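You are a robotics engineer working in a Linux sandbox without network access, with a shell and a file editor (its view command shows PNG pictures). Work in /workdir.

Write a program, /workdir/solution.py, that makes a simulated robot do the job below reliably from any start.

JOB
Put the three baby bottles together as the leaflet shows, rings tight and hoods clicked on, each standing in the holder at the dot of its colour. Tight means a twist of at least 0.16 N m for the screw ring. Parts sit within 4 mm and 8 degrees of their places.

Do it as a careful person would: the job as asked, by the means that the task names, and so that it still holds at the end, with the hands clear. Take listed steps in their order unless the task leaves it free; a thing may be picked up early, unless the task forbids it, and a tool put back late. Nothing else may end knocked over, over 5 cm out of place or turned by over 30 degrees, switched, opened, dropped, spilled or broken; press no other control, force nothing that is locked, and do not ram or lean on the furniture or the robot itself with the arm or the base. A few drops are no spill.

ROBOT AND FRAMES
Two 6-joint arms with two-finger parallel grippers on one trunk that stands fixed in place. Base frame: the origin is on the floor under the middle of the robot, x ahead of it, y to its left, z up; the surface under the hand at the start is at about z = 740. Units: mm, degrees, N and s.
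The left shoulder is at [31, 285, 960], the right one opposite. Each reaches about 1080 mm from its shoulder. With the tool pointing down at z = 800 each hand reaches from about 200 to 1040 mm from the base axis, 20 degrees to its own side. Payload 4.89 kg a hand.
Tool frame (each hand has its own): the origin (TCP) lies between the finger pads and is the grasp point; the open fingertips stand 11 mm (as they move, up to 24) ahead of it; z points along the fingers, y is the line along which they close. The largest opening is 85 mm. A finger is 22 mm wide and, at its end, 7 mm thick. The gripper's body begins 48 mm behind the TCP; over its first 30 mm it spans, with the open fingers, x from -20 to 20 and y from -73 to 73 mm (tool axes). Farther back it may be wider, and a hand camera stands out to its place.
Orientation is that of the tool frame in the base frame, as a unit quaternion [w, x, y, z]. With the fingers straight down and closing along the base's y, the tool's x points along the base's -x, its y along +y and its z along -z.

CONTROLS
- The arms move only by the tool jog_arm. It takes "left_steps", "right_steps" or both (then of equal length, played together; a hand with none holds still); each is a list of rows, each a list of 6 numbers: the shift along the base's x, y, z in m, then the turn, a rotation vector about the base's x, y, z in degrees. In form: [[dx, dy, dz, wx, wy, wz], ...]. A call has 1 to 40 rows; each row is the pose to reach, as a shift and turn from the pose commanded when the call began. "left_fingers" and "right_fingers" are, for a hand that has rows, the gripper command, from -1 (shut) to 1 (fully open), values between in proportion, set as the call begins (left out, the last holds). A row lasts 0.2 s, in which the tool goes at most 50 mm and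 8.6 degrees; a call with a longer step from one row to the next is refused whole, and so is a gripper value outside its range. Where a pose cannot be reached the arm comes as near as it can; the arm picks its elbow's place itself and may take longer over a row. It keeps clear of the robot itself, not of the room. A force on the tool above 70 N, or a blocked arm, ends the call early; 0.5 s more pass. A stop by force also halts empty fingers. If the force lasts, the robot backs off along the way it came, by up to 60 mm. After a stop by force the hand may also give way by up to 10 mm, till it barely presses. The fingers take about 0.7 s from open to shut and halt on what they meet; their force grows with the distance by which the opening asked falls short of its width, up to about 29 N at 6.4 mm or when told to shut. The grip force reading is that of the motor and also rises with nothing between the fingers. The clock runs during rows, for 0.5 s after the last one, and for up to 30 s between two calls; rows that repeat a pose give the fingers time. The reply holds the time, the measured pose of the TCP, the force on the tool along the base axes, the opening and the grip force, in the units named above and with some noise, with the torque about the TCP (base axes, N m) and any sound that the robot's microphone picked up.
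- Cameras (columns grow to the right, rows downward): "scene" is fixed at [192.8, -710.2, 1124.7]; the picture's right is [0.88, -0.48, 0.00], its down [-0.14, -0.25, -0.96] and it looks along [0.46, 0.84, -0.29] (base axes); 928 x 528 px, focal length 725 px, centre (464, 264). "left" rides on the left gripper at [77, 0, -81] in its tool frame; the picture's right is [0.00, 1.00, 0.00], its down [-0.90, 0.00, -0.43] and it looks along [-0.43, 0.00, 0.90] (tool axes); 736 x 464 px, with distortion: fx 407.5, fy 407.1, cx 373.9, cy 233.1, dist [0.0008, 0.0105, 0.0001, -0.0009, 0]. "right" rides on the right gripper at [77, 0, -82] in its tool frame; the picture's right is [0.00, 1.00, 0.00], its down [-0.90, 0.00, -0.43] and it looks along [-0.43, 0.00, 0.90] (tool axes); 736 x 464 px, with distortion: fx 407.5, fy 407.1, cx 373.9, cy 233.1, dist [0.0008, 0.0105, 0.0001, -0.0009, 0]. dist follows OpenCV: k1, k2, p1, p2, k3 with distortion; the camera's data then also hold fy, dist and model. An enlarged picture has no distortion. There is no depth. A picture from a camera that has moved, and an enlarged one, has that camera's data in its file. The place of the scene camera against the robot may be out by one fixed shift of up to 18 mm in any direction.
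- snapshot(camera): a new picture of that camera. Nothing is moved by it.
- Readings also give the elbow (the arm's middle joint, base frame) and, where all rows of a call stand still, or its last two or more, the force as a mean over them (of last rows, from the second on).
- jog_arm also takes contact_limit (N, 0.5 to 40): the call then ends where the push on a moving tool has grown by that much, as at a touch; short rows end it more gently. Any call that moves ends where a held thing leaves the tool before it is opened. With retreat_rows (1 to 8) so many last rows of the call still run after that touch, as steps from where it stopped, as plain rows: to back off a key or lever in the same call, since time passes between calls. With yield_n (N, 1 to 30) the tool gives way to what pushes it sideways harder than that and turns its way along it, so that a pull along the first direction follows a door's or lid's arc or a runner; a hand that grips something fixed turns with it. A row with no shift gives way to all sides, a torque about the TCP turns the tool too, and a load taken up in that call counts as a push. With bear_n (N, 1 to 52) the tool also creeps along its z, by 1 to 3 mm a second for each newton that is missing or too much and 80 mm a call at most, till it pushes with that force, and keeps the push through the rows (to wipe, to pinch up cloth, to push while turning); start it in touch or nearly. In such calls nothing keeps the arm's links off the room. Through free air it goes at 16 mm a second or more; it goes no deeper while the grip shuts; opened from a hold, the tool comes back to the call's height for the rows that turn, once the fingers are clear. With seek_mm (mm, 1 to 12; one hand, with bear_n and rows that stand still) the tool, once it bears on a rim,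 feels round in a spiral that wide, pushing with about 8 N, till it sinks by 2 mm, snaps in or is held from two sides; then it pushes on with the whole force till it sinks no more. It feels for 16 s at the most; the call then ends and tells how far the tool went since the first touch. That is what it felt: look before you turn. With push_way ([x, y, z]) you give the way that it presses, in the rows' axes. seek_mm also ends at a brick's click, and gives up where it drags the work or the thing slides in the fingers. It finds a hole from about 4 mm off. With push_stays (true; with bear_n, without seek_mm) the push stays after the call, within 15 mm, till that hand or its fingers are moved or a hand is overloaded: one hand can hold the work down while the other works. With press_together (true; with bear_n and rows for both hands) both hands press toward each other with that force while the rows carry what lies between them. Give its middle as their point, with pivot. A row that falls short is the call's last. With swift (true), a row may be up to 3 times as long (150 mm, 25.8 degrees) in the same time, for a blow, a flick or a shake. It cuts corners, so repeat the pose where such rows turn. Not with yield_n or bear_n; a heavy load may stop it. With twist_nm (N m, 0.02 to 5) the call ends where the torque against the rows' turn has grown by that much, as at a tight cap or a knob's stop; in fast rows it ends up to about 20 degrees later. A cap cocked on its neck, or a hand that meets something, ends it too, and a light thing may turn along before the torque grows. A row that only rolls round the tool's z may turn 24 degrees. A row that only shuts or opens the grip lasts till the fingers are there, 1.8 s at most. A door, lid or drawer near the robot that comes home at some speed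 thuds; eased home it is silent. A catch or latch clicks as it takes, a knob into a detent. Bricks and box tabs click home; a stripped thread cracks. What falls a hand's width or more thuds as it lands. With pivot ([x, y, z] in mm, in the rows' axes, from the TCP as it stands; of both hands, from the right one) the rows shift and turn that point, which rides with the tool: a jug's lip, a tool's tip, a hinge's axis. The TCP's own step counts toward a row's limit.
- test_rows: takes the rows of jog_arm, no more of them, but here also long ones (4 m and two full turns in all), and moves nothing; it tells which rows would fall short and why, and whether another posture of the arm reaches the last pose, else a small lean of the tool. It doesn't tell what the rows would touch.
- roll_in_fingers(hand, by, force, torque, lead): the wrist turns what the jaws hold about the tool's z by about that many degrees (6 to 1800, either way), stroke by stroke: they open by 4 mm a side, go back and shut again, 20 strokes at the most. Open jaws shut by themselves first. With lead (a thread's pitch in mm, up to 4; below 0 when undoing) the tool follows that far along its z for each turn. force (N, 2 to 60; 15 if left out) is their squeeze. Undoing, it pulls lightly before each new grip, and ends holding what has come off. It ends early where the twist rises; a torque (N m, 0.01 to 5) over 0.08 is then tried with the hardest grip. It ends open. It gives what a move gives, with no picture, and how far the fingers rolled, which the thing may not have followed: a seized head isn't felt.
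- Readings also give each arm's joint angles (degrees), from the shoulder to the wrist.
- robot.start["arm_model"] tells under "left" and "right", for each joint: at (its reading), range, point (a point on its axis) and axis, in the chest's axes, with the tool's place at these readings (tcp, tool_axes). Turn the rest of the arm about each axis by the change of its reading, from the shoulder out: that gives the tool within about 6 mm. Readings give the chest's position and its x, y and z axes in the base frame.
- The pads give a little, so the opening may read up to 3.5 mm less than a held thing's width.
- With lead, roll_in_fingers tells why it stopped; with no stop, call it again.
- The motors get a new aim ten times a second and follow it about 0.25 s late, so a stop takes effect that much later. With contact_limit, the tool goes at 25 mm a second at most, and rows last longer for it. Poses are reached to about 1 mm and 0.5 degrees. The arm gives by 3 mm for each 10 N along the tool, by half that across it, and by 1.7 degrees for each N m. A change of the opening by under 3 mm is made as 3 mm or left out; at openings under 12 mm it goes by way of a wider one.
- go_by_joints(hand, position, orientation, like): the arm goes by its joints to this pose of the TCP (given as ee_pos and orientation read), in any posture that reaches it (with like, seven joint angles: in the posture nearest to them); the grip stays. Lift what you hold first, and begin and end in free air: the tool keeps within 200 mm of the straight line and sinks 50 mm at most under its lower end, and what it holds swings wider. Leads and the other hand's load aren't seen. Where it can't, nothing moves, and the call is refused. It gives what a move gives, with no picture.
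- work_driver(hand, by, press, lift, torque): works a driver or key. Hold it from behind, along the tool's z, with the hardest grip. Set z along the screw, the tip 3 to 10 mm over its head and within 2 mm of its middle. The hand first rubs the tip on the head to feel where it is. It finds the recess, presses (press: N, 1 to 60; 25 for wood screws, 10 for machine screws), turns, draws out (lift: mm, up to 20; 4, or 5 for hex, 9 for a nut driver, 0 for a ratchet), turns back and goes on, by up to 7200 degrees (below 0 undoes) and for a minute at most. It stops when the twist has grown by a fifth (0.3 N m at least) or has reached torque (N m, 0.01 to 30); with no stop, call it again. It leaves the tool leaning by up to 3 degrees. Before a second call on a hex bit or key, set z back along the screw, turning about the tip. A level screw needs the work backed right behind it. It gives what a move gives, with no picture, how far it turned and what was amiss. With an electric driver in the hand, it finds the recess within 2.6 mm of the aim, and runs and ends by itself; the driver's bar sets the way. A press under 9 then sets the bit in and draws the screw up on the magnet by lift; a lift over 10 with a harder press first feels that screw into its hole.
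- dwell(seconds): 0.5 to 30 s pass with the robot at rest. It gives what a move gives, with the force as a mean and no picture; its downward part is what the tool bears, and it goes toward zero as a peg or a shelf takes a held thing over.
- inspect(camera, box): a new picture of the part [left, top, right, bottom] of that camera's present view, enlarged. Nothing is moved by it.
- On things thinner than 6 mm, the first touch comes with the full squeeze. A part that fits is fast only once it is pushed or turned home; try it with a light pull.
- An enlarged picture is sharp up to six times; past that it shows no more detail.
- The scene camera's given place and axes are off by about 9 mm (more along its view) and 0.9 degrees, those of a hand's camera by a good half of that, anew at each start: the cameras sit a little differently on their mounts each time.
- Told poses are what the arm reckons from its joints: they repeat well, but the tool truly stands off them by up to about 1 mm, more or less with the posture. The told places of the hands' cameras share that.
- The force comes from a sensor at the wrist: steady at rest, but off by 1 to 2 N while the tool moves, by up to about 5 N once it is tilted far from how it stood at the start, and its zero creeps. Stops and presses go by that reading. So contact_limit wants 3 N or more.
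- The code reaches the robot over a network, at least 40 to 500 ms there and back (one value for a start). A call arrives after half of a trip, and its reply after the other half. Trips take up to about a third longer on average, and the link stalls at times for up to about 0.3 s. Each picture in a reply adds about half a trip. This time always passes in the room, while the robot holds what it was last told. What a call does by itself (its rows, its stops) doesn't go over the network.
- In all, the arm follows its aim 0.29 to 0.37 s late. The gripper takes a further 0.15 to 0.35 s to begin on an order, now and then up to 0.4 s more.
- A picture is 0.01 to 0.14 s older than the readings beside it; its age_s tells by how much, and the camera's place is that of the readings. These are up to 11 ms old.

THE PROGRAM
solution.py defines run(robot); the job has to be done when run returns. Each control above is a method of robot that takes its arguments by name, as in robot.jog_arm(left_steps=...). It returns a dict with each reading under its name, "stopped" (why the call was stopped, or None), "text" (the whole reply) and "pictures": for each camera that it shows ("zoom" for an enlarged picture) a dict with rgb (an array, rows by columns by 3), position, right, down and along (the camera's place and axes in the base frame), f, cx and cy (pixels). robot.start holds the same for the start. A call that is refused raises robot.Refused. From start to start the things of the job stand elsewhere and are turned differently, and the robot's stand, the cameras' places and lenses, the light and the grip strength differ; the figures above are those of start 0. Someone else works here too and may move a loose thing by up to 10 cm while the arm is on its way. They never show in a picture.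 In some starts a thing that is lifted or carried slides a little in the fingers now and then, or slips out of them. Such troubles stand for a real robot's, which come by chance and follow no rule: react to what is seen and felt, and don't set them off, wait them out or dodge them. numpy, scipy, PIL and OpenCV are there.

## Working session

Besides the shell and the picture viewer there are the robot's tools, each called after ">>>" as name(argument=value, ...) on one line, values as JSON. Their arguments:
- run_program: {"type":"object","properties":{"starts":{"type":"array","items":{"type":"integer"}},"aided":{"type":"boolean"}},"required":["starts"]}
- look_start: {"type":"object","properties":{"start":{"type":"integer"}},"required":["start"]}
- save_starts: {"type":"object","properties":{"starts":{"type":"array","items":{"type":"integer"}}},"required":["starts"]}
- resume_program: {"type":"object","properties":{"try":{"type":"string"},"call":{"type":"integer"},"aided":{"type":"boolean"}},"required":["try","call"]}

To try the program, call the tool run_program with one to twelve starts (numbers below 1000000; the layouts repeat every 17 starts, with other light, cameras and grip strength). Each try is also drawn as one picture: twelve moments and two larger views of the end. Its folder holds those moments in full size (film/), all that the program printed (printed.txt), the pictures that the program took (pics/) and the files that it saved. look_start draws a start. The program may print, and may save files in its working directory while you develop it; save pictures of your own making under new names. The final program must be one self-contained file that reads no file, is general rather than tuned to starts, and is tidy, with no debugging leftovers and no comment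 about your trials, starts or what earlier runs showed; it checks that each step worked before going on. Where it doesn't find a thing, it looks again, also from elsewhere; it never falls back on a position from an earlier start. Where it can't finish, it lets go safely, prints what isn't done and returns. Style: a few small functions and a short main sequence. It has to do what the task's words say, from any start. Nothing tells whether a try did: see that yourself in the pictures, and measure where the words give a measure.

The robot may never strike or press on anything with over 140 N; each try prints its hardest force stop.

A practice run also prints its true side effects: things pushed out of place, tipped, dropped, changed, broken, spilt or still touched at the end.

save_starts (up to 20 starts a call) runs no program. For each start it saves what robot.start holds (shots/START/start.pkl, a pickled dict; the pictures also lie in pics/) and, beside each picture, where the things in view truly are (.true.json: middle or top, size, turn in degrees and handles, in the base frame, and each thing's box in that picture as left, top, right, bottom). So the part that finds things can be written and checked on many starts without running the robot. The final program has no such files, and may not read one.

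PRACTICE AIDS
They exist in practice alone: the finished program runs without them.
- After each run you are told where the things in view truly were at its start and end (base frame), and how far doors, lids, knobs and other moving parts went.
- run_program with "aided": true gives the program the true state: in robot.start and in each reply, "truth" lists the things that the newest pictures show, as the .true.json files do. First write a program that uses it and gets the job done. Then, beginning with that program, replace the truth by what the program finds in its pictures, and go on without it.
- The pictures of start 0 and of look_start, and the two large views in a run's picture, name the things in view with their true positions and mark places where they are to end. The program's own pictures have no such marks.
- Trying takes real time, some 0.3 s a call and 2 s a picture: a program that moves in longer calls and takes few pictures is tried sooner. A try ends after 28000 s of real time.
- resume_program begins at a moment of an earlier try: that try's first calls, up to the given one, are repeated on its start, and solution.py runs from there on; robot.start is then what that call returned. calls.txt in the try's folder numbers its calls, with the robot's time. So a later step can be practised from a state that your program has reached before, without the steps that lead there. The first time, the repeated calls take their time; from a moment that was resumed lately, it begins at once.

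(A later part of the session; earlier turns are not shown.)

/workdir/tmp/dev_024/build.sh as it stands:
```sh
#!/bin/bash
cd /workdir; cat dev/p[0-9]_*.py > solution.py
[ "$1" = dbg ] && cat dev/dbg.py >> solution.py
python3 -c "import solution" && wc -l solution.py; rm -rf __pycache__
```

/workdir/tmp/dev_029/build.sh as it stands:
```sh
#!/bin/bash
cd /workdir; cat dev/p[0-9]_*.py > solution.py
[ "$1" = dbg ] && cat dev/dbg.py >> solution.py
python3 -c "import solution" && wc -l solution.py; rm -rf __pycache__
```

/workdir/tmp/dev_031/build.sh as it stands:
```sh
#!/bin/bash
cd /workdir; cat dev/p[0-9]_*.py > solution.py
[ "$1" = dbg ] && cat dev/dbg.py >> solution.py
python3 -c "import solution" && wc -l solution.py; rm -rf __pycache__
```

>>> run_program(starts=[204,230,231,233,234,235,236,239,240,242,244,245], aided=true)

```text
start 204: the program ran to its end; ended at 1832 s after 865 calls; force stops 0; side effects: none; picture: runs/032_start204/film.png
truly, at the start (base frame, mm): bottle holder middle [626.0, 90.0, 767.0], turned -90.0 degrees; baby bottle middle [770.0, -86.0, 805.0], turned -132.0 degrees; vent insert middle [756.0, 453.0, 750.0], turned -101.0 degrees; bottle teat middle [479.0, -213.0, 764.0], turned 156.0 degrees; baby bottle middle [902.0, 424.0, 766.0], turned -90.0 degrees; vent insert middle [477.0, 364.0, 755.0], turned -49.0 degrees; bottle teat middle [524.0, -3.0, 768.0], turned -111.0 degrees; baby bottle middle [783.0, -192.0, 805.0], turned -153.0 degrees; vent insert middle [523.0, 183.0, 760.0], turned 25.0 degrees; bottle teat middle [710.0, -273.0, 764.0], turned -101.0 degrees; screw ring middle [672.0, 305.0, 759.0], turned -52.0 degrees; bottle hood middle [663.0, -91.0, 772.0], turned 25.0 degrees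; screw ring middle [595.0, -195.0, 759.0], turned 28.0 degrees; bottle hood middle [745.0, 290.0, 772.0], turned -90.0 degrees; screw ring middle [652.0, 394.0, 759.0], turned -104.0 degrees; bottle hood middle [755.0, 170.0, 772.0], turned 81.0 degrees
truly, at the end (base frame, mm): bottle holder middle [628.0, 88.0, 767.0], turned -90.0 degrees; baby bottle middle [638.0, 174.0, 811.0], turned -148.0 degrees; baby bottle middle [637.0, 88.0, 811.0], turned -107.0 degrees; baby bottle middle [638.0, 1.0, 811.0], turned -154.0 degrees; screw ring middle [638.0, 174.0, 865.0], turned 142.0 degrees; bottle hood middle [638.0, 174.0, 888.0], turned -39.0 degrees; screw ring middle [637.0, 88.0, 865.0], turned -157.0 degrees; bottle hood middle [637.0, 88.0, 888.0], turned -93.0 degrees; screw ring middle [638.0, 1.0, 865.0], turned 68.0 degrees; bottle hood middle [638.0, 1.0, 888.0], turned 127.0 degrees; enamel tray middle [515.0, -705.0, 754.0], turned -90.0 degrees
All three bottles are put together.

start 230: the program ran to its end; ended at 1497 s after 830 calls; force stops 0; side effects: none; picture: runs/032_start230/film.png
truly, at the start (base frame, mm): bottle holder middle [623.0, 147.0, 767.0], turned -91.0 degrees; baby bottle middle [738.0, 4.0, 805.0], turned -34.0 degrees; vent insert middle [574.0, 497.0, 760.0], turned -18.0 degrees; bottle teat middle [498.0, 152.0, 768.0], turned -41.0 degrees; baby bottle middle [761.0, 456.0, 805.0], turned 163.0 degrees; vent insert middle [478.0, 440.0, 754.0], turned -165.0 degrees; bottle teat middle [602.0, -114.0, 768.0], turned 49.0 degrees; baby bottle middle [773.0, -137.0, 805.0], turned -26.0 degrees; vent insert middle [467.0, 298.0, 755.0], turned -83.0 degrees; bottle teat middle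 [726.0, -218.0, 763.0], turned -168.0 degrees; screw ring middle [639.0, 366.0, 759.0], turned 12.0 degrees; bottle hood middle [660.0, -23.0, 772.0], turned 91.0 degrees; screw ring middle [610.0, -199.0, 759.0], turned -39.0 degrees; bottle hood middle [745.0, 346.0, 772.0], turned -91.0 degrees; screw ring middle [648.0, 483.0, 759.0], turned -126.0 degrees; bottle hood middle [780.0, 247.0, 772.0], turned -128.0 degrees
truly, at the end (base frame, mm): bottle holder middle [625.0, 145.0, 767.0], turned -91.0 degrees; baby bottle middle [636.0, 231.0, 811.0], turned -19.0 degrees; baby bottle middle [635.0, 143.0, 811.0], turned 146.0 degrees; baby bottle middle [633.0, 58.0, 811.0], turned -44.0 degrees; screw ring middle [636.0, 231.0, 865.0], turned 178.0 degrees; bottle hood middle [636.0, 231.0, 888.0], turned 31.0 degrees; screw ring middle [635.0, 143.0, 865.0], turned 133.0 degrees; bottle hood middle [635.0, 143.0, 888.0], turned -92.0 degrees; screw ring middle [633.0, 58.0, 865.0], turned 44.0 degrees; bottle hood middle [633.0, 58.0, 888.0], turned -130.0 degrees; enamel tray middle [515.0, -655.0, 754.0], turned -90.0 degrees
All three bottles are put together.

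start 231: the program ran to its end; ended at 1533 s after 822 calls; force stops 0; side effects: none; picture: runs/032_start231/film.png
truly, at the start (base frame, mm): bottle holder middle [729.0, 75.0, 767.0], turned -87.0 degrees; baby bottle middle [856.0, -43.0, 805.0], turned -73.0 degrees; vent insert middle [662.0, 387.0, 760.0], turned 40.0 degrees; bottle teat middle [588.0, -114.0, 764.0], turned -102.0 degrees; baby bottle middle [841.0, 427.0, 805.0], turned -71.0 degrees; vent insert middle [646.0, 59.0, 760.0], turned 59.0 degrees; bottle teat middle [650.0, -32.0, 768.0], turned -6.0 degrees; baby bottle middle [882.0, -172.0, 805.0], turned 171.0 degrees; vent insert middle [624.0, 282.0, 760.0], turned -154.0 degrees; bottle teat middle [698.0, -272.0, 768.0], turned 108.0 degrees; screw ring middle [739.0, 276.0, 759.0], turned -87.0 degrees; bottle hood middle [749.0, -94.0, 772.0], turned -2.0 degrees; screw ring middle [776.0, -256.0, 759.0], turned -37.0 degrees; bottle hood middle [820.0, 257.0, 772.0], turned -178.0 degrees; screw ring middle [747.0, 422.0, 759.0], turned -60.0 degrees; bottle hood middle [835.0, 173.0, 772.0], turned -23.0 degrees
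truly, at the end (base frame, mm): bottle holder middle [729.0, 80.0, 767.0], turned -87.0 degrees; baby bottle middle [734.0, 167.0, 811.0], turned -42.0 degrees; baby bottle middle [738.0, 81.0, 811.0], turned -83.0 degrees; baby bottle middle [743.0, -5.0, 811.0], turned 157.0 degrees; screw ring middle [734.0, 167.0, 865.0], turned 101.0 degrees; bottle hood middle [734.0, 167.0, 888.0], turned 47.0 degrees; screw ring middle [738.0, 81.0, 865.0], turned 152.0 degrees; bottle hood middle [738.0, 81.0, 888.0], turned -174.0 degrees; screw ring middle [743.0, -5.0, 865.0], turned 112.0 degrees; bottle hood middle [743.0, -5.0, 888.0], turned 21.0 degrees; cross handle middle [615.0, 695.0, 748.0], turned -70.0 degrees; enamel tray middle [615.0, -705.0, 754.0], turned -90.0 degrees
All three bottles are put together.

start 233: the program ran to its end; ended at 1827 s after 923 calls; force stops 0; side effects: none; picture: runs/032_start233/film.png
truly, at the start (base frame, mm): bottle holder middle [675.0, 137.0, 767.0], turned -89.0 degrees; baby bottle middle [830.0, -31.0, 805.0], turned -58.0 degrees; vent insert middle [531.0, 492.0, 755.0], turned -46.0 degrees; bottle teat middle [564.0, -22.0, 768.0], turned -29.0 degrees; baby bottle middle [761.0, 431.0, 805.0], turned -135.0 degrees; vent insert middle [521.0, 243.0, 750.0], turned 78.0 degrees; bottle teat middle [688.0, -108.0, 768.0], turned 49.0 degrees; baby bottle middle [839.0, -293.0, 765.0], turned -178.0 degrees; vent insert middle [549.0, 167.0, 760.0], turned 84.0 degrees; bottle teat middle [562.0, -148.0, 768.0], turned 157.0 degrees; screw ring middle [688.0, 338.0, 759.0], turned -89.0 degrees; bottle hood middle [702.0, -39.0, 772.0], turned 79.0 degrees; screw ring middle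 [690.0, -216.0, 758.0], turned -52.0 degrees; bottle hood middle [818.0, 353.0, 772.0], turned 99.0 degrees; screw ring middle [681.0, 472.0, 759.0], turned 93.0 degrees; bottle hood middle [821.0, 211.0, 772.0], turned 164.0 degrees
truly, at the end (base frame, mm): bottle holder middle [677.0, 134.0, 767.0], turned -88.0 degrees; baby bottle middle [683.0, 220.0, 811.0], turned -44.0 degrees; baby bottle middle [687.0, 135.0, 811.0], turned -148.0 degrees; baby bottle middle [689.0, 49.0, 811.0], turned -65.0 degrees; screw ring middle [683.0, 220.0, 865.0], turned 99.0 degrees; bottle hood middle [683.0, 220.0, 888.0], turned 17.0 degrees; screw ring middle [687.0, 135.0, 865.0], turned -139.0 degrees; bottle hood middle [687.0, 135.0, 888.0], turned 107.0 degrees; screw ring middle [689.0, 49.0, 865.0], turned -98.0 degrees; bottle hood middle [689.0, 49.0, 888.0], turned -179.0 degrees; enamel tray middle [565.0, -655.0, 754.0], turned -90.0 degrees
The pink bottle, at its hood: the fingers missed the pink hood; looking again.
All three bottles are put together.

start 234: the program ran to its end; ended at 1619 s after 822 calls; force stops 0; side effects: none; picture: runs/032_start234/film.png
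truly, at the start (base frame, mm): bottle holder middle [726.0, 132.0, 767.0], turned -90.0 degrees; baby bottle middle [853.0, 39.0, 805.0], turned -55.0 degrees; vent insert middle [618.0, 239.0, 760.0], turned -75.0 degrees; bottle teat middle [571.0, 13.0, 763.0], turned 89.0 degrees; baby bottle middle [923.0, 571.0, 765.0], turned 161.0 degrees; vent insert middle [614.0, 436.0, 760.0], turned 39.0 degrees; bottle teat middle [623.0, 79.0, 768.0], turned 180.0 degrees; baby bottle middle [880.0, -120.0, 805.0], turned 134.0 degrees; vent insert middle [632.0, 163.0, 760.0], turned 51.0 degrees; bottle teat middle [591.0, -130.0, 768.0], turned 11.0 degrees; screw ring middle [746.0, 331.0, 759.0], turned -90.0 degrees; bottle hood middle [723.0, -73.0, 772.0], turned -122.0 degrees; screw ring middle [724.0, -166.0, 759.0], turned 19.0 degrees; bottle hood middle [813.0, 341.0, 772.0], turned 0.0 degrees; screw ring middle [768.0, 469.0, 759.0], turned -98.0 degrees; bottle hood middle [871.0, 255.0, 772.0], turned 83.0 degrees
truly, at the end (base frame, mm): bottle holder middle [726.0, 133.0, 767.0], turned -90.0 degrees; baby bottle middle [735.0, 219.0, 811.0], turned -42.0 degrees; baby bottle middle [736.0, 132.0, 811.0], turned 89.0 degrees; baby bottle middle [734.0, 46.0, 811.0], turned 118.0 degrees; screw ring middle [735.0, 219.0, 865.0], turned 91.0 degrees; bottle hood middle [735.0, 219.0, 888.0], turned -92.0 degrees; screw ring middle [736.0, 132.0, 865.0], turned -125.0 degrees; bottle hood middle [736.0, 132.0, 888.0], turned -1.0 degrees; screw ring middle [734.0, 46.0, 865.0], turned 74.0 degrees; bottle hood middle [734.0, 46.0, 888.0], turned 80.0 degrees; enamel tray middle [615.0, -655.0, 754.0], turned -90.0 degrees
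All three bottles are put together.

start 235: the program ran to its end; ended at 1655 s after 788 calls; force stops 0; side effects: none; picture: runs/032_start235/film.png
truly, at the start (base frame, mm): bottle holder middle [676.0, 40.0, 767.0], turned -90.0 degrees; baby bottle middle [790.0, -121.0, 805.0], turned -136.0 degrees; vent insert middle [558.0, 37.0, 760.0], turned 138.0 degrees; bottle teat middle [712.0, -263.0, 768.0], turned 92.0 degrees; baby bottle middle [805.0, 359.0, 805.0], turned 5.0 degrees; vent insert middle [576.0, 413.0, 755.0], turned 0.0 degrees; bottle teat middle [523.0, -289.0, 763.0], turned -82.0 degrees; baby bottle middle [821.0, -293.0, 805.0], turned 37.0 degrees; vent insert middle [579.0, 182.0, 760.0], turned 43.0 degrees; bottle teat middle [548.0, -96.0, 768.0], turned 49.0 degrees; screw ring middle [673.0, 242.0, 759.0], turned -17.0 degrees; bottle hood middle [681.0, -181.0, 772.0], turned -64.0 degrees; screw ring middle [656.0, -267.0, 759.0], turned 176.0 degrees; bottle hood middle [795.0, 240.0, 772.0], turned -90.0 degrees; screw ring middle [721.0, 345.0, 759.0], turned 56.0 degrees; bottle hood middle [839.0, 57.0, 772.0], turned 103.0 degrees
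truly, at the end (base frame, mm): bottle holder middle [677.0, 39.0, 767.0], turned -90.0 degrees; baby bottle middle [686.0, 125.0, 811.0], turned -152.0 degrees; baby bottle middle [687.0, 38.0, 811.0], turned 7.0 degrees; baby bottle middle [686.0, -48.0, 811.0], turned 37.0 degrees; screw ring middle [686.0, 125.0, 865.0], turned 173.0 degrees; bottle hood middle [686.0, 125.0, 888.0], turned -75.0 degrees; screw ring middle [687.0, 38.0, 865.0], turned 2.0 degrees; bottle hood middle [687.0, 38.0, 888.0], turned -90.0 degrees; screw ring middle [686.0, -48.0, 865.0], turned -119.0 degrees; bottle hood middle [686.0, -48.0, 888.0], turned 117.0 degrees
All three bottles are put together.

start 236: the program ran to its end; ended at 1624 s after 785 calls; force stops 0; side effects: none; picture: runs/032_start236/film.png
truly, at the start (base frame, mm): bottle holder middle [621.0, 86.0, 767.0], turned -88.0 degrees; baby bottle middle [773.0, -84.0, 805.0], turned -50.0 degrees; vent insert middle [480.0, 419.0, 760.0], turned -31.0 degrees; bottle teat middle [786.0, -270.0, 764.0], turned 157.0 degrees; baby bottle middle [774.0, 437.0, 805.0], turned -164.0 degrees; vent insert middle [564.0, 320.0, 760.0], turned -89.0 degrees; bottle teat middle [476.0, -107.0, 763.0], turned 75.0 degrees; baby bottle middle [738.0, -179.0, 805.0], turned -141.0 degrees; vent insert middle [512.0, -5.0, 760.0], turned -179.0 degrees; bottle teat middle [584.0, -125.0, 768.0], turned -48.0 degrees; screw ring middle [633.0, 286.0, 759.0], turned -88.0 degrees; bottle hood middle [658.0, -90.0, 772.0], turned -162.0 degrees; screw ring middle [659.0, -223.0, 759.0], turned -173.0 degrees; bottle hood middle [715.0, 318.0, 772.0], turned 162.0 degrees; screw ring middle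 [693.0, 429.0, 759.0], turned 127.0 degrees; bottle hood middle [737.0, 215.0, 772.0], turned -165.0 degrees
truly, at the end (base frame, mm): bottle holder middle [623.0, 82.0, 767.0], turned -88.0 degrees; baby bottle middle [630.0, 168.0, 811.0], turned -64.0 degrees; baby bottle middle [633.0, 82.0, 811.0], turned -179.0 degrees; baby bottle middle [635.0, -4.0, 811.0], turned -155.0 degrees; screw ring middle [633.0, 82.0, 865.0], turned 15.0 degrees; bottle hood middle [633.0, 82.0, 888.0], turned 167.0 degrees; screw ring middle [635.0, -4.0, 865.0], turned -61.0 degrees; bottle hood middle [635.0, -4.0, 888.0], turned -149.0 degrees; cross handle middle [515.0, 695.0, 748.0], turned -70.0 degrees; enamel tray middle [515.0, -705.0, 754.0], turned -90.0 degrees; valve shroud middle [600.0, 685.0, 757.0], turned -90.0 degrees
All three bottles are put together.

start 239: the program ran to its end; ended at 1576 s after 852 calls; force stops 0; side effects: none; picture: runs/032_start239/film.png
truly, at the start (base frame, mm): bottle holder middle [619.0, 35.0, 767.0], turned -89.0 degrees; baby bottle middle [782.0, -92.0, 805.0], turned -80.0 degrees; vent insert middle [530.0, 132.0, 760.0], turned 101.0 degrees; bottle teat middle [487.0, -110.0, 768.0], turned -88.0 degrees; baby bottle middle [763.0, 346.0, 805.0], turned -69.0 degrees; vent insert middle [549.0, 369.0, 760.0], turned -73.0 degrees; bottle teat middle [504.0, 19.0, 768.0], turned 55.0 degrees; baby bottle middle [895.0, -225.0, 765.0], turned 93.0 degrees; vent insert middle [529.0, -55.0, 760.0], turned 82.0 degrees; bottle teat middle [477.0, -251.0, 764.0], turned 71.0 degrees; screw ring middle [626.0, 256.0, 759.0], turned 84.0 degrees; bottle hood middle [622.0, -152.0,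 772.0], turned -69.0 degrees; screw ring middle [673.0, -319.0, 758.0], turned -86.0 degrees; bottle hood middle [766.0, 220.0, 772.0], turned 26.0 degrees; screw ring middle [633.0, 364.0, 759.0], turned 41.0 degrees; bottle hood middle [769.0, 93.0, 772.0], turned -8.0 degrees
truly, at the end (base frame, mm): bottle holder middle [620.0, 32.0, 767.0], turned -89.0 degrees; baby bottle middle [629.0, 118.0, 811.0], turned -95.0 degrees; baby bottle middle [629.0, 32.0, 811.0], turned -75.0 degrees; baby bottle middle [632.0, -54.0, 811.0], turned 56.0 degrees; screw ring middle [629.0, 118.0, 865.0], turned -90.0 degrees; bottle hood middle [629.0, 118.0, 888.0], turned -104.0 degrees; screw ring middle [629.0, 32.0, 865.0], turned -171.0 degrees; bottle hood middle [629.0, 32.0, 888.0], turned 24.0 degrees; screw ring middle [632.0, -54.0, 865.0], turned -149.0 degrees; bottle hood middle [632.0, -54.0, 888.0], turned 11.0 degrees; cross handle middle [515.0, 645.0, 748.0], turned -70.0 degrees; valve shroud middle [600.0, 635.0, 757.0], turned -90.0 degrees; index cap middle [525.0, 730.0, 746.0], turned -90.0 degrees; enamel tray middle [515.0, -755.0, 754.0], turned -90.0 degrees; base ring middle [600.0, 715.0, 744.0], turned -90.0 degrees
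All three bottles are put together.

start 240: the program ran to its end; ended at 1509 s after 831 calls; force stops 0; side effects: none; picture: runs/032_start240/film.png
truly, at the start (base frame, mm): bottle holder middle [626.0, 140.0, 767.0], turned -90.0 degrees; baby bottle middle [781.0, -28.0, 805.0], turned -132.0 degrees; vent insert middle [479.0, 434.0, 755.0], turned 115.0 degrees; bottle teat middle [484.0, -208.0, 764.0], turned -55.0 degrees; baby bottle middle [728.0, 487.0, 805.0], turned 98.0 degrees; vent insert middle [527.0, 119.0, 760.0], turned 38.0 degrees; bottle teat middle [537.0, -47.0, 768.0], turned -25.0 degrees; baby bottle middle [779.0, -117.0, 805.0], turned 151.0 degrees; vent insert middle [518.0, 277.0, 760.0], turned -128.0 degrees; bottle teat middle [554.0, -224.0, 763.0], turned 18.0 degrees; screw ring middle [683.0, 326.0, 759.0], turned 145.0 degrees; bottle hood middle [694.0, -81.0, 772.0], turned 105.0 degrees; screw ring middle [620.0, -166.0, 759.0], turned 163.0 degrees; bottle hood middle [772.0, 317.0, 772.0], turned -172.0 degrees; screw ring middle [617.0, 427.0, 759.0], turned -113.0 degrees; bottle hood middle [736.0, 224.0, 772.0], turned -4.0 degrees
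truly, at the end (base frame, mm): bottle holder middle [628.0, 142.0, 767.0], turned -90.0 degrees; baby bottle middle [638.0, 229.0, 811.0], turned -87.0 degrees; baby bottle middle [637.0, 143.0, 811.0], turned 81.0 degrees; baby bottle middle [637.0, 57.0, 811.0], turned 134.0 degrees; screw ring middle [638.0, 229.0, 865.0], turned -31.0 degrees; bottle hood middle [638.0, 229.0, 888.0], turned 135.0 degrees; screw ring middle [637.0, 143.0, 865.0], turned -26.0 degrees; bottle hood middle [637.0, 143.0, 888.0], turned -170.0 degrees; screw ring middle [637.0, 57.0, 865.0], turned 58.0 degrees; bottle hood middle [637.0, 57.0, 888.0], turned 44.0 degrees; enamel tray middle [515.0, -655.0, 754.0], turned -90.0 degrees
All three bottles are put together.

start 242: the program ran to its end; ended at 1761 s after 881 calls; force stops 0; side effects: none; picture: runs/032_start242/film.png
truly, at the start (base frame, mm): bottle holder middle [718.0, 74.0, 767.0], turned 2.0 degrees; baby bottle middle [823.0, -44.0, 805.0], turned -135.0 degrees; vent insert middle [702.0, 504.0, 750.0], turned -150.0 degrees; bottle teat middle [584.0, -130.0, 768.0], turned 125.0 degrees; baby bottle middle [814.0, 457.0, 805.0], turned 108.0 degrees; vent insert middle [590.0, 502.0, 755.0], turned 69.0 degrees; bottle teat middle [550.0, -202.0, 768.0], turned -171.0 degrees; baby bottle middle [818.0, -196.0, 805.0], turned -40.0 degrees; vent insert middle [592.0, 208.0, 760.0], turned -3.0 degrees; bottle teat middle [726.0, -136.0, 768.0], turned -77.0 degrees; screw ring middle [736.0, 325.0, 759.0], turned 151.0 degrees; bottle hood middle [695.0, -60.0, 772.0], turned -90.0 degrees; screw ring middle [688.0, -223.0, 756.0], turned 79.0 degrees; bottle hood middle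 [824.0, 322.0, 772.0], turned 148.0 degrees; screw ring middle [695.0, 430.0, 759.0], turned -90.0 degrees; bottle hood middle [827.0, 205.0, 772.0], turned 178.0 degrees
truly, at the end (base frame, mm): bottle holder middle [718.0, 75.0, 767.0], turned 2.0 degrees; baby bottle middle [631.0, 82.0, 811.0], turned -61.0 degrees; baby bottle middle [718.0, 84.0, 811.0], turned -176.0 degrees; baby bottle middle [804.0, 87.0, 811.0], turned 78.0 degrees; screw ring middle [631.0, 82.0, 865.0], turned 70.0 degrees; bottle hood middle [631.0, 82.0, 888.0], turned -13.0 degrees; screw ring middle [718.0, 84.0, 865.0], turned -67.0 degrees; bottle hood middle [718.0, 84.0, 888.0], turned -121.0 degrees; screw ring middle [804.0, 87.0, 865.0], turned 176.0 degrees; bottle hood middle [804.0, 87.0, 888.0], turned -89.0 degrees; enamel tray middle [565.0, -655.0, 754.0], turned -90.0 degrees; cross handle middle [565.0, 745.0, 748.0], turned -70.0 degrees
The teal bottle, at its vent: the fingers missed the vent; looking again.
All three bottles are put together.

start 244: the program ran to its end; ended at 1613 s after 871 calls; force stops 0; side effects: none; picture: runs/032_start244/film.png
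truly, at the start (base frame, mm): bottle holder middle [626.0, 90.0, 767.0], turned -90.0 degrees; baby bottle middle [785.0, -5.0, 805.0], turned 56.0 degrees; vent insert middle [619.0, 461.0, 755.0], turned 26.0 degrees; bottle teat middle [498.0, 214.0, 768.0], turned 180.0 degrees; baby bottle middle [780.0, 420.0, 805.0], turned -115.0 degrees; vent insert middle [539.0, 117.0, 760.0], turned 41.0 degrees; bottle teat middle [479.0, -82.0, 764.0], turned 21.0 degrees; baby bottle middle [783.0, -146.0, 805.0], turned 20.0 degrees; vent insert middle [714.0, 388.0, 760.0], turned -3.0 degrees; bottle teat middle [817.0, -217.0, 763.0], turned 148.0 degrees; screw ring middle [645.0, 290.0, 759.0], turned -90.0 degrees; bottle hood middle [620.0, -113.0, 772.0], turned 93.0 degrees; screw ring middle [626.0, -199.0, 759.0], turned 140.0 degrees; bottle hood middle [779.0, 290.0, 772.0], turned -142.0 degrees; screw ring middle [628.0, 362.0, 759.0], turned -68.0 degrees; bottle hood middle [759.0, 122.0, 772.0], turned 131.0 degrees
truly, at the end (base frame, mm): bottle holder middle [627.0, 91.0, 767.0], turned -90.0 degrees; baby bottle middle [636.0, 176.0, 811.0], turned 41.0 degrees; baby bottle middle [636.0, 90.0, 811.0], turned -133.0 degrees; baby bottle middle [637.0, 5.0, 811.0], turned 4.0 degrees; screw ring middle [636.0, 176.0, 865.0], turned 112.0 degrees; bottle hood middle [636.0, 176.0, 888.0], turned 75.0 degrees; screw ring middle [636.0, 90.0, 865.0], turned -53.0 degrees; bottle hood middle [636.0, 90.0, 888.0], turned -139.0 degrees; screw ring middle [637.0, 5.0, 865.0], turned 100.0 degrees; bottle hood middle [637.0, 5.0, 888.0], turned 164.0 degrees; cross handle middle [515.0, 695.0, 748.0], turned -70.0 degrees; enamel tray middle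 [515.0, -705.0, 754.0], turned -90.0 degrees; valve shroud middle [600.0, 685.0, 757.0], turned -90.0 degrees
The pink bottle, at its teat: the fingers missed the teat; looking again.
All three bottles are put together.

start 245: the program ran to its end; ended at 1460 s after 827 calls; force stops 0; side effects: none; picture: runs/032_start245/film.png
truly, at the start (base frame, mm): bottle holder middle [673.0, 140.0, 767.0], turned -91.0 degrees; baby bottle middle [776.0, -42.0, 805.0], turned -115.0 degrees; vent insert middle [593.0, 478.0, 760.0], turned -39.0 degrees; bottle teat middle [585.0, -4.0, 768.0], turned -29.0 degrees; baby bottle middle [787.0, 468.0, 805.0], turned -120.0 degrees; vent insert middle [528.0, 313.0, 750.0], turned -16.0 degrees; bottle teat middle [578.0, 104.0, 768.0], turned 33.0 degrees; baby bottle middle [952.0, -148.0, 766.0], turned -105.0 degrees; vent insert middle [587.0, 396.0, 760.0], turned -62.0 degrees; bottle teat middle [535.0, -85.0, 768.0], turned 180.0 degrees; screw ring middle [697.0, 340.0, 759.0], turned -91.0 degrees; bottle hood middle [699.0, -65.0, 772.0], turned 99.0 degrees; screw ring middle [711.0, -194.0, 759.0], turned 1.0 degrees; bottle hood middle [827.0, 297.0, 772.0], turned -177.0 degrees; screw ring middle [695.0, 472.0, 759.0], turned 23.0 degrees; bottle hood middle [825.0, 173.0, 772.0], turned -138.0 degrees
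truly, at the end (base frame, mm): bottle holder middle [675.0, 136.0, 767.0], turned -91.0 degrees; baby bottle middle [687.0, 222.0, 811.0], turned -87.0 degrees; baby bottle middle [684.0, 135.0, 811.0], turned -137.0 degrees; baby bottle middle [682.0, 50.0, 811.0], turned -43.0 degrees; screw ring middle [687.0, 222.0, 865.0], turned 91.0 degrees; bottle hood middle [687.0, 222.0, 888.0], turned 130.0 degrees; screw ring middle [684.0, 135.0, 865.0], turned 169.0 degrees; bottle hood middle [684.0, 135.0, 888.0], turned -179.0 degrees; screw ring middle [682.0, 50.0, 865.0], turned -166.0 degrees; bottle hood middle [682.0, 50.0, 888.0], turned -132.0 degrees; enamel tray middle [565.0, -655.0, 754.0], turned -90.0 degrees
All three bottles are put together.
```

```bash
cd /workdir; cp -r dev tmp/dev_032; for r in runs/032_*; do echo $r $(grep -c snap $r/log.txt) $(grep -o 'stroke_ring ([0-9.]* 0\.[0-9]*' $r/log.txt | awk '{print $3}' | tr '\n' ' '); done; cat dev/p1_vision.py
```

```text
runs/032_start204 3 0.26 0.28 0.27 0.26 0.23 0.27
runs/032_start230 3 0.26 0.32 0.19 0.29 0.27 0.27
runs/032_start231 3 0.25 0.28 0.28 0.30 0.28 0.32
runs/032_start233 3 0.23 0.25 0.28 0.31 0.23 0.29
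runs/032_start234 3 0.34 0.29 0.25 0.30 0.25 0.27
runs/032_start235 3 0.25 0.29 0.25 0.28 0.25 0.28
runs/032_start236 3 0.29 0.30 0.27 0.31 0.28 0.29
runs/032_start239 3 0.26 0.30 0.27 0.30 0.22 0.12 0.22 0.26
runs/032_start240 3 0.27 0.31 0.25 0.28 0.23 0.29
runs/032_start242 3 0.23 0.25 0.31 0.29 0.23 0.24
runs/032_start244 3 0.26 0.27 0.16 0.29 0.30 0.27 0.27
runs/032_start245 3 0.28 0.22 0.30 0.28 0.26 0.29


# ---------------------------------------------------------------- pictures

# A tint is a wedge of hues in the plane (log R/G, log B/G), and how far inside it a colour counts in full.
TINTS = {"teal": (150, 215, 0.16), "yellow": (-125, -71, 0.1), "pink": (-15, 44, 0.12),
         "purple": (44, 105, 0.08), "tan": (-84, -58, 0.13), "blue": (95, 160, 0.04), "wood": (-80, -35, 0.06)}
MAP_CORNER, MAP_SIZE = np.array([180, -550]), (1020, 1350)
SHIFTS = np.eye(6)[:3]
ANY_MOTION = np.eye(6)


class View:
    """An undistorted picture with its camera."""

    def __init__(self, picture, tool, mount=np.zeros(6), white=np.zeros(2)):
        self.tool, self.told = tool, picture
        self.focal = np.array([picture["f"], picture.get("fy", picture["f"])])
        self.centre = np.array([picture["cx"], picture["cy"]])
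        rgb = np.ascontiguousarray(picture["rgb"])
        if "dist" in picture:
            matrix = np.vstack([np.c_[np.diag(self.focal), self.centre], [0, 0, 1]])
            rgb = cv2.undistort(rgb, matrix, np.array(picture["dist"], float))
        red, green, blue = cv2.split(np.log(cv2.GaussianBlur(rgb.astype(np.float32), (0, 0), 0.9) + 8))
        self.light = (red + green + blue) / 3
        self.chroma = np.dstack([red - green, blue - green]) - white.astype(np.float32)
        self.open = np.zeros(self.light.shape, np.uint8)
        self.open[3:-3, 3:-3] = 1
        self.remount(mount)

    def remount(self, mount):
        """Correct the told camera by a shift and a turn in the tool's axes."""
        rotation = self.tool[1]
        self.position = self.told["position"] + rotation @ mount[:3]
        self.axes = np.array([self.told[k] for k in ("right", "down", "along")]) @ turn(rotation @ mount[3:], 1).T

    def project(self, points):
        local = (points - self.position) @ self.axes.T
        return self.centre + self.focal * local[..., :2] / np.maximum(local[..., 2:], 1)

    def grain(self, part):
        """The width of a pixel at the part."""
        return np.linalg.norm(part.middle - self.position) / self.focal[0]

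    def on_level(self, pixels, z):
        rays = np.insert((pixels - self.centre) / self.focal, 2, 1, axis=-1) @ self.axes
        return self.position + rays * (z - self.position[2]) / rays[..., 2:]

    def sample(self, image, points):
        """Values of an image at a two-dimensional array of points in the room."""
        return cv2.remap(image, self.project(points).astype(np.float32), None, cv2.INTER_LINEAR)

    def from_above(self, image, z):
        """The image as a map of the level z: one cell a millimetre from MAP_CORNER on, columns along x."""
        camera = np.vstack([np.c_[np.diag(self.focal), self.centre], [0, 0, 1]]) @ self.axes
        mapping = np.c_[camera[:, :2], camera @ ([*MAP_CORNER, z] - self.position)]
        return cv2.warpPerspective(image, mapping, MAP_SIZE, flags=cv2.INTER_LINEAR | cv2.WARP_INVERSE_MAP)

    def sees(self, points):
        return self.sample(self.open, np.reshape(points, (-1, 1, 3)))[:, 0] > 0

    def block(self, points):
        """Leave out what the convex hull of these points covers."""
        points = points[(points - self.position) @ self.axes[2] > 5]
        if len(points) > 2:
            hull = cv2.convexHull(np.clip(self.project(points), -9999, 9999).astype(np.int32))
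            cv2.fillConvexPoly(self.open, hull, 0)

    def block_fingers(self, gap):
        position, rotation = self.tool
        for finger in finger_sections(gap):
            for piece in np.hstack([finger[:-1], finger[1:]]):
                self.block(position + (piece + np.sign(piece - piece.mean(0))) @ rotation.T)


def tint(chroma, name):
    """How much, from 0 to 1, these chroma values are of the named colour."""
    if name == "white":
        return np.clip(2.2 - np.linalg.norm(chroma, axis=-1) / 0.11, 0, 1)
    low, high, full = TINTS[name]
    inside = np.minimum(chroma @ heading(low + 90)[:2], chroma @ heading(high - 90)[:2])
    return np.clip(inside / full, 0, 1)


def blobs(view, mask, least):
    """Middles and areas of the patches of a mask."""
    mask = cv2.morphologyEx(mask.astype(np.uint8) & view.open, cv2.MORPH_OPEN, np.ones((3, 3)))
    _, _, stats, middles = cv2.connectedComponentsWithStats(mask)
    return [(m, s[4]) for m, s in zip(middles[1:], stats[1:]) if s[4] >= least]


# ---------------------------------------------------------------- fitting outlines to pictures

@lru_cache(None)
def mesh(kind):
    """Corner circles of the outline and the mantles between them: heights, radii, normals and spacing."""
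    outline = np.array(OUTLINES[kind], float)
    steps = np.diff(outline, axis=0)
    normals = unit(np.c_[-steps[:, 1], steps[:, 0]])
    angles = np.radians(np.arange(0, 360, 7.5))
    circles = [(i, a) for i in range(1, len(steps)) for a in angles[::2 if outline[i, 1] < 10 else 1]]
    mantles = [(i, f) for i, step in enumerate(steps) if abs(step[0]) > 1.5
               for n in [int(np.ceil(np.hypot(*step) / 3))] for f in (np.arange(n) + 0.5) / n]
    return outline, steps, normals, np.array(circles), np.reshape(mantles, (-1, 2))


def contour(part, eye):
    """Points of the part's visible contour, their outward normals, and whether the background lies behind them."""
    outline, steps, normals, circles, mantles = mesh(part.kind)
    frame = swing(part.axis)
    ex, ey, ez = (eye - part.foot) @ frame
    reach, towards = np.hypot(ex, ey) + 1e-6, np.arctan2(ey, ex)

    corner, angle = circles[:, 0].astype(int), circles[:, 1]
    h, r = outline[corner].T
    sight = np.c_[ez - h, reach * np.cos(angle) - r]
    below, above = (normals[corner - 1] * sight).sum(1) > 0, (normals[corner] * sight).sum(1) > 0
    painted = (part.kind == "bottle") & (corner == 3) & above
    keep = (below != above) | painted
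    outward = np.where(painted[:, None], [1, 0], normals[corner - 1] + normals[corner])
    rows = [np.c_[h, r, angle, outward, 0 * h, 0 * h, 0 * h + 1, painted][keep]]

    piece = mantles[:, 0].astype(int)
    h, r = (outline[piece] + mantles[:, 1:] * steps[piece]).T
    cosine = (r - normals[piece, 0] * (ez - h) / normals[piece, 1]) / reach
    for side in (-1, 1):
        angle = side * np.arccos(np.clip(cosine, -1, 1))
        rows.append(np.c_[h, r, angle, normals[piece], steps[piece], 0 * h, 0 * h][abs(cosine) < 1])

    h, r, angle, out_h, out_r, run_h, run_r, run_round, painted = np.vstack(rows).T[:, :, None]
    spoke = np.c_[np.cos(angle + towards), np.sin(angle + towards), 0 * angle] @ frame.T
    points = part.foot + h * part.axis + r * spoke
    rays = unit(points - eye)
    normal = unit(np.cross(run_h * part.axis + run_r * spoke + run_round * np.cross(part.axis, spoke), rays))
    normal *= np.sign((normal * (out_h * part.axis + out_r * spoke)).sum(1, keepdims=True))
    depth = np.linspace(-2, 2, 51) * part.size
    solid = part.distance((points + 1.2 * normal)[:, None] + depth[:, None] * rays[:, None]) <= 0
    painted = painted[:, 0] > 0
    visible = (~solid[:, :25].any(1) | painted) & (h[:, 0] > part.shows[0]) & (h[:, 0] < part.shows[1])
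    return points[visible], normal[visible], (~solid.any(1) | painted)[visible]


def cross_sections(part, view, offsets):
    """Colours across the contour: points, normals, outer flags, the part's own tint and the raw channels."""
    points, normals, outer = contour(part, view.position)
    lines = points[:, None] + offsets[:, None] * normals[:, None]
    seen = view.sample(view.open, lines[:, [0, len(offsets) // 2, -1]]).all(1)
    if not seen.any():
        return None
    lines, points = lines[seen], points[seen]
    chroma, light = view.sample(view.chroma, lines), view.sample(view.light, lines)
    own = tint(chroma, part.colour)
    if part.kind == "bottle":
        clear = (points - part.foot) @ part.axis > SLEEVE_TOP + 0.1
        own[clear] = tint(chroma[clear], "white")
    return points, normals[seen], outer[seen], own, np.dstack([chroma, light])


def edge_offsets(part, view, reach, sharp):
    """Where, along its normal, the picture shows each contour point, and how clearly."""
    offsets = np.linspace(-1.5, 1.5, 37) * reach
    sections = cross_sections(part, view, offsets)
    if sections is None:
        return np.zeros((0, 3)), np.zeros((0, 3)), np.zeros(0), np.zeros(0)
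    points, normals, outer, own, channels = sections
    span = np.subtract.outer(np.arange(37), np.arange(6, 31))
    step = np.sign(span) * np.exp(-(span / (2.5 if sharp else 6.0)) ** 2)
    step /= np.abs(step).sum(0) / 2
    strength = np.maximum(-own @ step, 0)
    if sharp:
        change = np.linalg.norm(np.einsum("nsc,st->ntc", channels, step) * [1, 1, 0.6], axis=-1)
        strength = change * (1 + 2 * strength)
    else:
        strength *= outer[:, None]
    best = np.clip((strength * (1 - 0.4 * np.linspace(-1, 1, 25) ** 2)).argmax(1), 1, 23)
    left, peak, right = (strength[np.arange(len(best)), best + k] for k in (-1, 0, 1))
    between = np.clip((left - right) / np.minimum(2 * (left - 2 * peak + right), -1e-6), -1, 1)
    return points, normals, (best - 12 + between) * reach / 12, np.minimum(peak / (0.25 if sharp else 0.6), 1) ** 2


def fit(part, views, motions, reaches, sharp=False):
    """Move the part, by the given motions (shift, turn) only, until its contour lies on the pictures' edges."""
    motions = np.asarray(motions)
    for reach in reaches:
        found = [edge_offsets(part, view, reach, sharp) for view in views]
        points, normals, offsets, clarity = (np.concatenate(x) for x in zip(*found))
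        slopes = np.c_[normals, np.cross(points - part.middle, normals) / part.size] @ motions.T
        change = np.zeros(len(motions))
        for tolerance in (1, 0.5, 0.25, 0.15):
            weights = clarity / (1 + ((offsets - slopes @ change) / (tolerance * reach)) ** 2)
            weighted = slopes.T * weights
            change = np.linalg.solve(weighted @ slopes + 0.05 * np.eye(len(motions)), weighted @ offsets)
        motion = change @ motions
        part = part.moved(motion[:3], turn(np.degrees(motion[3:]), 1 / part.size), part.middle)
    return replace(part, score=agreement(part, views))


def agreement(part, views):
    """The share of the outer contour that has the part's colour within and another one without."""
    hits = total = 0
    for view in views:
        margin = 0.8 + 1.3 * view.grain(part)
        sections = cross_sections(part, view, np.array([-4 - margin, -margin, 0, margin, 1.5 * margin]))
        if sections is not None:
            own = sections[3][sections[2]]
            hits += np.clip(2 * (own[:, :2] - own[:, 3:].min(1, keepdims=True)), 0, [0.7, 1]).max(1).sum()
            total += len(own)
    return hits / max(total, 30)
```

```bash
cd /workdir; cat dev/p2_find.py
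```

```text
# ---------------------------------------------------------------- finding the holder

CUP_PITCH, CUP_DEPTH, DOT_TO_CUP = 86.0, 28.0, 45.0
Dot = namedtuple("Dot", "colour place white")


@dataclass
class Holder:
    """The middle dot, the bearing from the dots to the cups, and the colours in their order along the row."""
    dot: np.ndarray
    back: float
    order: tuple

    def dot_of(self, colour):
        return self.dot + (self.order.index(colour) - 1) * CUP_PITCH * heading(self.back + 90)

    def cup_of(self, colour):
        return self.dot_of(colour) + DOT_TO_CUP * heading(self.back)

    def through(self, dots):
        """The holder moved onto these sightings of one or more of its dots."""
        holder = self
        if len({dot.colour for dot in dots}) > 1:
            first, *_, last = sorted(dots, key=lambda dot: self.order.index(dot.colour))
            holder = replace(self, back=bearing(last.place - first.place) - 90)
        return replace(holder, dot=holder.dot + np.mean([dot.place - holder.dot_of(dot.colour) for dot in dots], 0))

    def distance(self, points):
        local = (points - self.cup_of(self.order[1])) @ turn(UP, self.back)
        plate = box_distance(local - [-10, 0, -3], [48, 131, 3])
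        return np.minimum(plate, box_distance(local, [30, CUP_PITCH + 30, CUP_DEPTH]))


def box_distance(points, half):
    excess = np.abs(points) - half
    return np.linalg.norm(np.maximum(excess, 0), axis=-1) + np.minimum(excess.max(-1), 0)


def find_dots(view):
    """For each colour, the round spots of a dot's size that have more of it than all their surroundings."""
    chroma = view.from_above(view.chroma, PLATE_Z)
    seen = cv2.erode(view.from_above(view.open, PLATE_Z), np.ones((25, 25)), borderValue=0)
    cells = np.dstack(np.meshgrid(np.arange(-12, 13), np.arange(-12, 13)))
    spread = np.linalg.norm(cells, axis=-1)
    rim = abs(spread - 11.5) < 0.5
    found = {colour: [] for colour in COLOURS}
    for colour, hue in zip(COLOURS, (178, -82, 24)):
        amount = (chroma @ heading(hue)[:2]).astype(np.float32)
        around = cv2.dilate(cv2.GaussianBlur(amount, (0, 0), 1.5), rim.astype(np.uint8))
        contrast = (cv2.GaussianBlur(amount, (0, 0), 4) - around) * seen
        for row, column in np.argwhere((contrast > 0.03) & (contrast == cv2.dilate(contrast, np.ones((15, 15))))):
            patch = chroma[row - 12:row + 13, column - 12:column + 13]
            white = np.median(patch[rim], axis=0)
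            own = np.median(patch[spread < 5], axis=0) - white
            share = np.clip(4 * (patch - white) @ own / (own @ own + 1e-9) - 0.9, 0, 1) * (spread < 11.5)
            if abs(wrap(bearing(own) - hue)) > 20 or not 185 < share.sum() < 320 or np.linalg.norm(white) > 0.3:
                continue
            narrow, wide = np.linalg.eigvalsh(np.cov(cells.reshape(-1, 2).T, aweights=share.ravel()))
            if narrow > 0.8 * wide:
                middle = np.average(cells.reshape(-1, 2), 0, share.ravel()) + (column, row)
                found[colour].append(Dot(colour, np.r_[MAP_CORNER + middle, PLATE_Z], white))
    return found


def find_holder(view):
    """The holder, if the picture shows three dots in an even row with the white plate on one side only."""
    for dots in itertools.product(*find_dots(view).values()):
        for a, b, c in itertools.permutations(dots):
            row = c.place - a.place
            if abs(np.linalg.norm(row) - 2 * CUP_PITCH) > 9 or np.linalg.norm(a.place + row / 2 - b.place) > 3:
                continue
            between = b.place + np.outer([-0.3, -0.25, -0.2, 0.2, 0.25, 0.3], row)
            lines = np.array([between + step * heading(bearing(row) - 90) for step in (0, 18, -22)])
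            plate, behind, before = np.dstack([view.sample(view.chroma, lines), view.sample(view.light, lines)])
            like, unlike = (np.median(np.linalg.norm(side - plate, axis=1)) for side in (behind, before))
            if view.sees(lines).all() and unlike > max(0.25, 1.5 * like):
                middle = (a.place + b.place + c.place) / 3
                return Holder(middle, bearing(row) - 90, (a.colour, b.colour, c.colour))
    return None


def dots_near(holder, view, within):
    return [dot for dot in itertools.chain(*find_dots(view).values())
            if np.linalg.norm(dot.place - holder.dot_of(dot.colour)) < within]


def find_holder_again(holder, views):
    """The holder by all its dots, or else near its last place by two of them: a part may lie on the third."""
    for found in filter(None, map(find_holder, views)):
        return found
    for view in views:
        for a, b in itertools.combinations(dots_near(holder, view, 130), 2):
            found = holder.through([a, b])
            if a.colour != b.colour and np.linalg.norm(a.place - found.dot_of(a.colour)) < 1.5:
                return found
    return None


def solve_mount(sightings, holder):
    """The camera's error on its mount, and the holder, that make all sightings (view, colour, pixel) agree."""
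    def placed(x):
        return replace(holder, dot=holder.dot + [x[6], x[7], 0], back=holder.back + x[8])

    def misses(x):
        for view in {view for view, _, _ in sightings}:
            view.remount(x[:6])
        offsets = [view.on_level(pixel, PLATE_Z) - placed(x).dot_of(colour) for view, colour, pixel in sightings]
        return np.r_[np.array(offsets)[:, :2].ravel(), 0.03 * x[:3], 0.3 * x[3:6]]

    x = least_squares(misses, np.zeros(9), loss="soft_l1", f_scale=0.4, x_scale=[5, 5, 5, 1, 1, 1, 5, 5, 1]).x
    return x[:6], placed(x)


# ---------------------------------------------------------------- finding the loose parts

AXES = [-UP] + [unit(heading(a) + rise * UP) for rise in (0, 1.2, -1.2) for a in range(0, 360, 45 if rise == 0 else 90)]


def candidates(views, colour):
    """Places on the table near which something of this colour shows."""
    spots = []
    for view in views:
        for pixel, area in blobs(view, tint(view.chroma, colour) > 0.6, 60):
            place = view.on_level(pixel, MAT_Z + 15)
            depth = (place - view.position) @ view.axes[2]
            if depth > 0 and area * (depth / view.focal[0]) ** 2 > 200:
                spots.append(place)
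    spots = np.reshape(spots, (-1, 3))
    spots = spots[(abs(spots[:, :2] - MAP_CORNER - np.divide(MAP_SIZE, 2)) < np.divide(MAP_SIZE, 2)).all(1)]
    places = []
    while len(spots):
        near = np.linalg.norm(spots[:, None] - spots, axis=-1) < 18
        group = near[near.sum(1).argmax()]
        places.append(spots[group].mean(0))
        spots = spots[~group]
    return [place for place in places if shown(views, place, colour)]


def shown(views, place, colour):
    """Whether at least two pictures, and most of those that see the place, have the colour close to it."""
    around = place + np.array([[heading(a) * r for a in range(0, 360, 30)] for r in (5, 12, 19)])
    votes = [(tint(v.sample(v.chroma, around), colour) > 0.5).mean() > 0.1 for v in views if v.sees(place)[0]]
    return sum(votes) >= max(2, 0.6 * len(votes))


def laid(kind, colour, place, axis):
    """A part that rests with this axis so that its coloured bulk is over the place."""
    part = Part(kind, colour, place, axis)
    part = part.moved(-axis * min(part.height, SLEEVE_TOP) / 2)
    return part.moved(UP * (MAT_Z - 3 - part.surface()[:, 2].min()))


def best_pose(kind, colour, place, views, axes):
    """The best fitting pose of such a part on the table near the place, starting from each of the axes."""
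    views = [view for view in views if view.sees(place)[0]]
    tries = [fit(laid(kind, colour, place, axis), views, SHIFTS[:2], (14, 8)) for axis in axes]
    tries = [fit(part, views, ANY_MOTION, (7, 5, 4, 3)) for part in sorted(tries, key=lambda p: -p.score)[:4]]
    tries = [part for part in tries if TABLE_Z - 9 < part.surface()[:, 2].min() < MAT_Z + 40]
    return max(tries, key=lambda p: p.score, default=Part(kind, colour, place))


def find_parts(views, wanted, known=()):
    """The known parts and as many of the wanted (kind, colour) pairs as the pictures show besides."""
    wanted, found = list(wanted), list(known)
    places = {colour: candidates(views, colour) for colour in {colour for _, colour in wanted}}
    for axes, least in (([UP], 0.72), ([UP] + AXES, 0.45)):
        fits = [best_pose(kind, colour, place, views, axes) for kind, colour in sorted(set(wanted))
                for place in places[colour] if all(part.distance(place) > 6 for part in found)]
        for part in sorted(fits, key=lambda p: -p.score):
            apart = all(other.distance(part.surface()).min() > -4 and
                        np.linalg.norm(other.middle - part.middle) > 15 for other in found)
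            if part.score > least and apart and (part.kind, part.colour) in wanted:
                wanted.remove((part.kind, part.colour))
                found.append(fit(part, views, ANY_MOTION, (4, 3, 3, 2, 2), sharp=True))
    return found


def snugness(part, views):
    """The share of the contour that lies right on a clear edge."""
    reach = max(1.5, 5 * views[0].grain(part))
    _, _, offsets, clarity = (np.concatenate(x) for x in zip(*(edge_offsets(part, v, reach, True) for v in views)))
    return (clarity * np.exp(-(3 * offsets / reach) ** 2)).sum() / max(len(offsets), 40)


def cone(axis, leans):
    """Directions round an axis, about 15 degrees apart, at each of these angles to it."""
    return [swing(axis) @ turn(heading(a), lean) @ UP
            for lean in leans for a in np.linspace(0, 360, max(1, int(lean / 2.6)), endpoint=False)]


def snuggest(parts, views, count):
    return sorted(parts, key=lambda part: -snugness(part, views) - 0.3 * part.score)[:count]


def close_fit(part, views, axes):
    """The snuggest pose of the part, starting from each of these axes."""
    bulk = 10 if part.kind == "teat" else part.height / 2
    tries = [replace(part, foot=part.at(bulk) - bulk * axis, axis=axis, shows=part.shows if axis[2] > 0.8 else WHOLE)
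             for axis in axes]
    tries = [fit(fit(p, views, SHIFTS, (6, 4)), views, SHIFTS, (3, 2), sharp=True) for p in tries]
    tries = [fit(p, views, ANY_MOTION, (3, 2, 2, 1.5), sharp=True) for p in snuggest(tries, views, 5)]
    return fit(snuggest(tries, views, 1)[0], views, ANY_MOTION, (1.5, 1, 1, 1), sharp=True)


def study(part, views):
    """The exact pose, from close-up pictures, of a part that is roughly known."""
    part = fit(part, views, SHIFTS[:2], (12, 8))
    axes = cone(UP if part.tilt < 40 else part.axis, (0, 15, 30) if part.kind == "teat" else (0, 18)) + [part.axis]
    if part.kind in ("ring", "vent", "hood"):
        axes += [-UP] if part.tilt < 40 else [-axis for axis in axes]
    seen = close_fit(part, views, axes)
    if seen.score < 0.78 or snugness(seen, views) < 0.38:
        seen = snuggest([seen, close_fit(part, views, cone(UP, (0, 45, LYING[part.kind])) + [-UP])], views, 1)[0]
    return seen
```

```bash
cd /workdir; cat dev/drop.py; grep -h -o "heard: [a-z ]*" runs/0[23]*/log.txt | sort | uniq -c; grep -E 'stroke_ring' runs/032_start239/log.txt | tail -9 | cut -c1-80; cat tmp/slips.py | head -30
```

```text
# ================= DEV ONLY: let go of parts in mid-carry to practise recovery
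PATIENCE = 9
_slide = Arm.slide
_D = {"rng": None, "n": 0}
def _sl(self, goal, step=40.0):
    if _D["rng"] is None: _D["rng"] = np.random.default_rng(int(abs(self.cell.robot.start["left_ee_pos"][0]) * 10) + SEED)
    if self.held and _D["n"] < 5 and self.error(goal) > 30 and _D["rng"].random() < 0.05:
        _D["n"] += 1
        poses = between(self.hand, self.aim, goal, step); k = int(_D["rng"].integers(len(poses)))
        if k: self.jog(poses[:k])
        _log("DROP", self.held, self.pose.position)
        self.jog(poses[k:k + 3], **{f"{self.hand}_fingers": float(min(85, self.gap + 10) / 42.5 - 1)})
        self.cell.call("dwell", seconds=1)
        self.gap = self.reading("finger_gap"); name = str(self.held); self.held = None
        raise Trouble(f"DROPPED {name}")
    _slide(self, goal, step)
Arm.slide = _sl
SEED = 1
    212 heard: snap
     38 heard: thud
 686 1266.0   = stroke_ring (89.89 0) 
 690 1276.8   = stroke_ring (89.64 0) 
 694 1287.5   = stroke_ring (89.64 0) 
 699 1299.8   = stroke_ring (89.99 0) 
 703 1310.7   = stroke_ring (89.85 0) 
 707 1320.7   = stroke_ring (81.98 0.22) 
 711 1328.4   = stroke_ring (5.18 0.12) 
 715 1334.0   = stroke_ring (2.97 0.22) 
 719 1339.8   = stroke_ring (6.36 0.26) 
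import re,glob,sys
for f in sorted(glob.glob('/workdir/runs/021_start*/log.txt')+glob.glob('/workdir/runs/024_start*/log.txt')+glob.glob('/workdir/runs/029_start*/log.txt')):
    n=0
    for l in open(f):
        m=re.search(r'^ *(\d+) +([\d.]+) +take +<(.*?) \[(.*?)\].*<(\w+ h\S+ lean\S+)',l)
        if m: tk=m
        m=re.search(r'^ *(\d+) +([\d.]+) +fingers \w+ 0 -> (\S+) (\S+)',l)
        if m: fg=m; n+=1
        m=re.search(r'^ *(\d+) +([\d.]+) +\* .*left the tool.*\] \[(.*?)\] F',l)
        if m: print(f.split('/')[3],'grasp#',n,tk.group(3),'['+tk.group(4)+']',tk.group(5),'gap',fg.group(3),'F',fg.group(4),'dt %.1f'%(float(m.group(2))-float(fg.group(2))),'at',m.group(3))
```

```bash
cd /workdir; sed -i 's/poses = between(self.hand, self.aim, goal, step); k/poses = between(self.hand, self.aim, goal, min(step, 16)); k/; s/^SEED = 1/SEED = 2/' dev/drop.py; bash dev/build.sh dbg; cat dev/drop.py >> solution.py
```

```text
1792 solution.py
```

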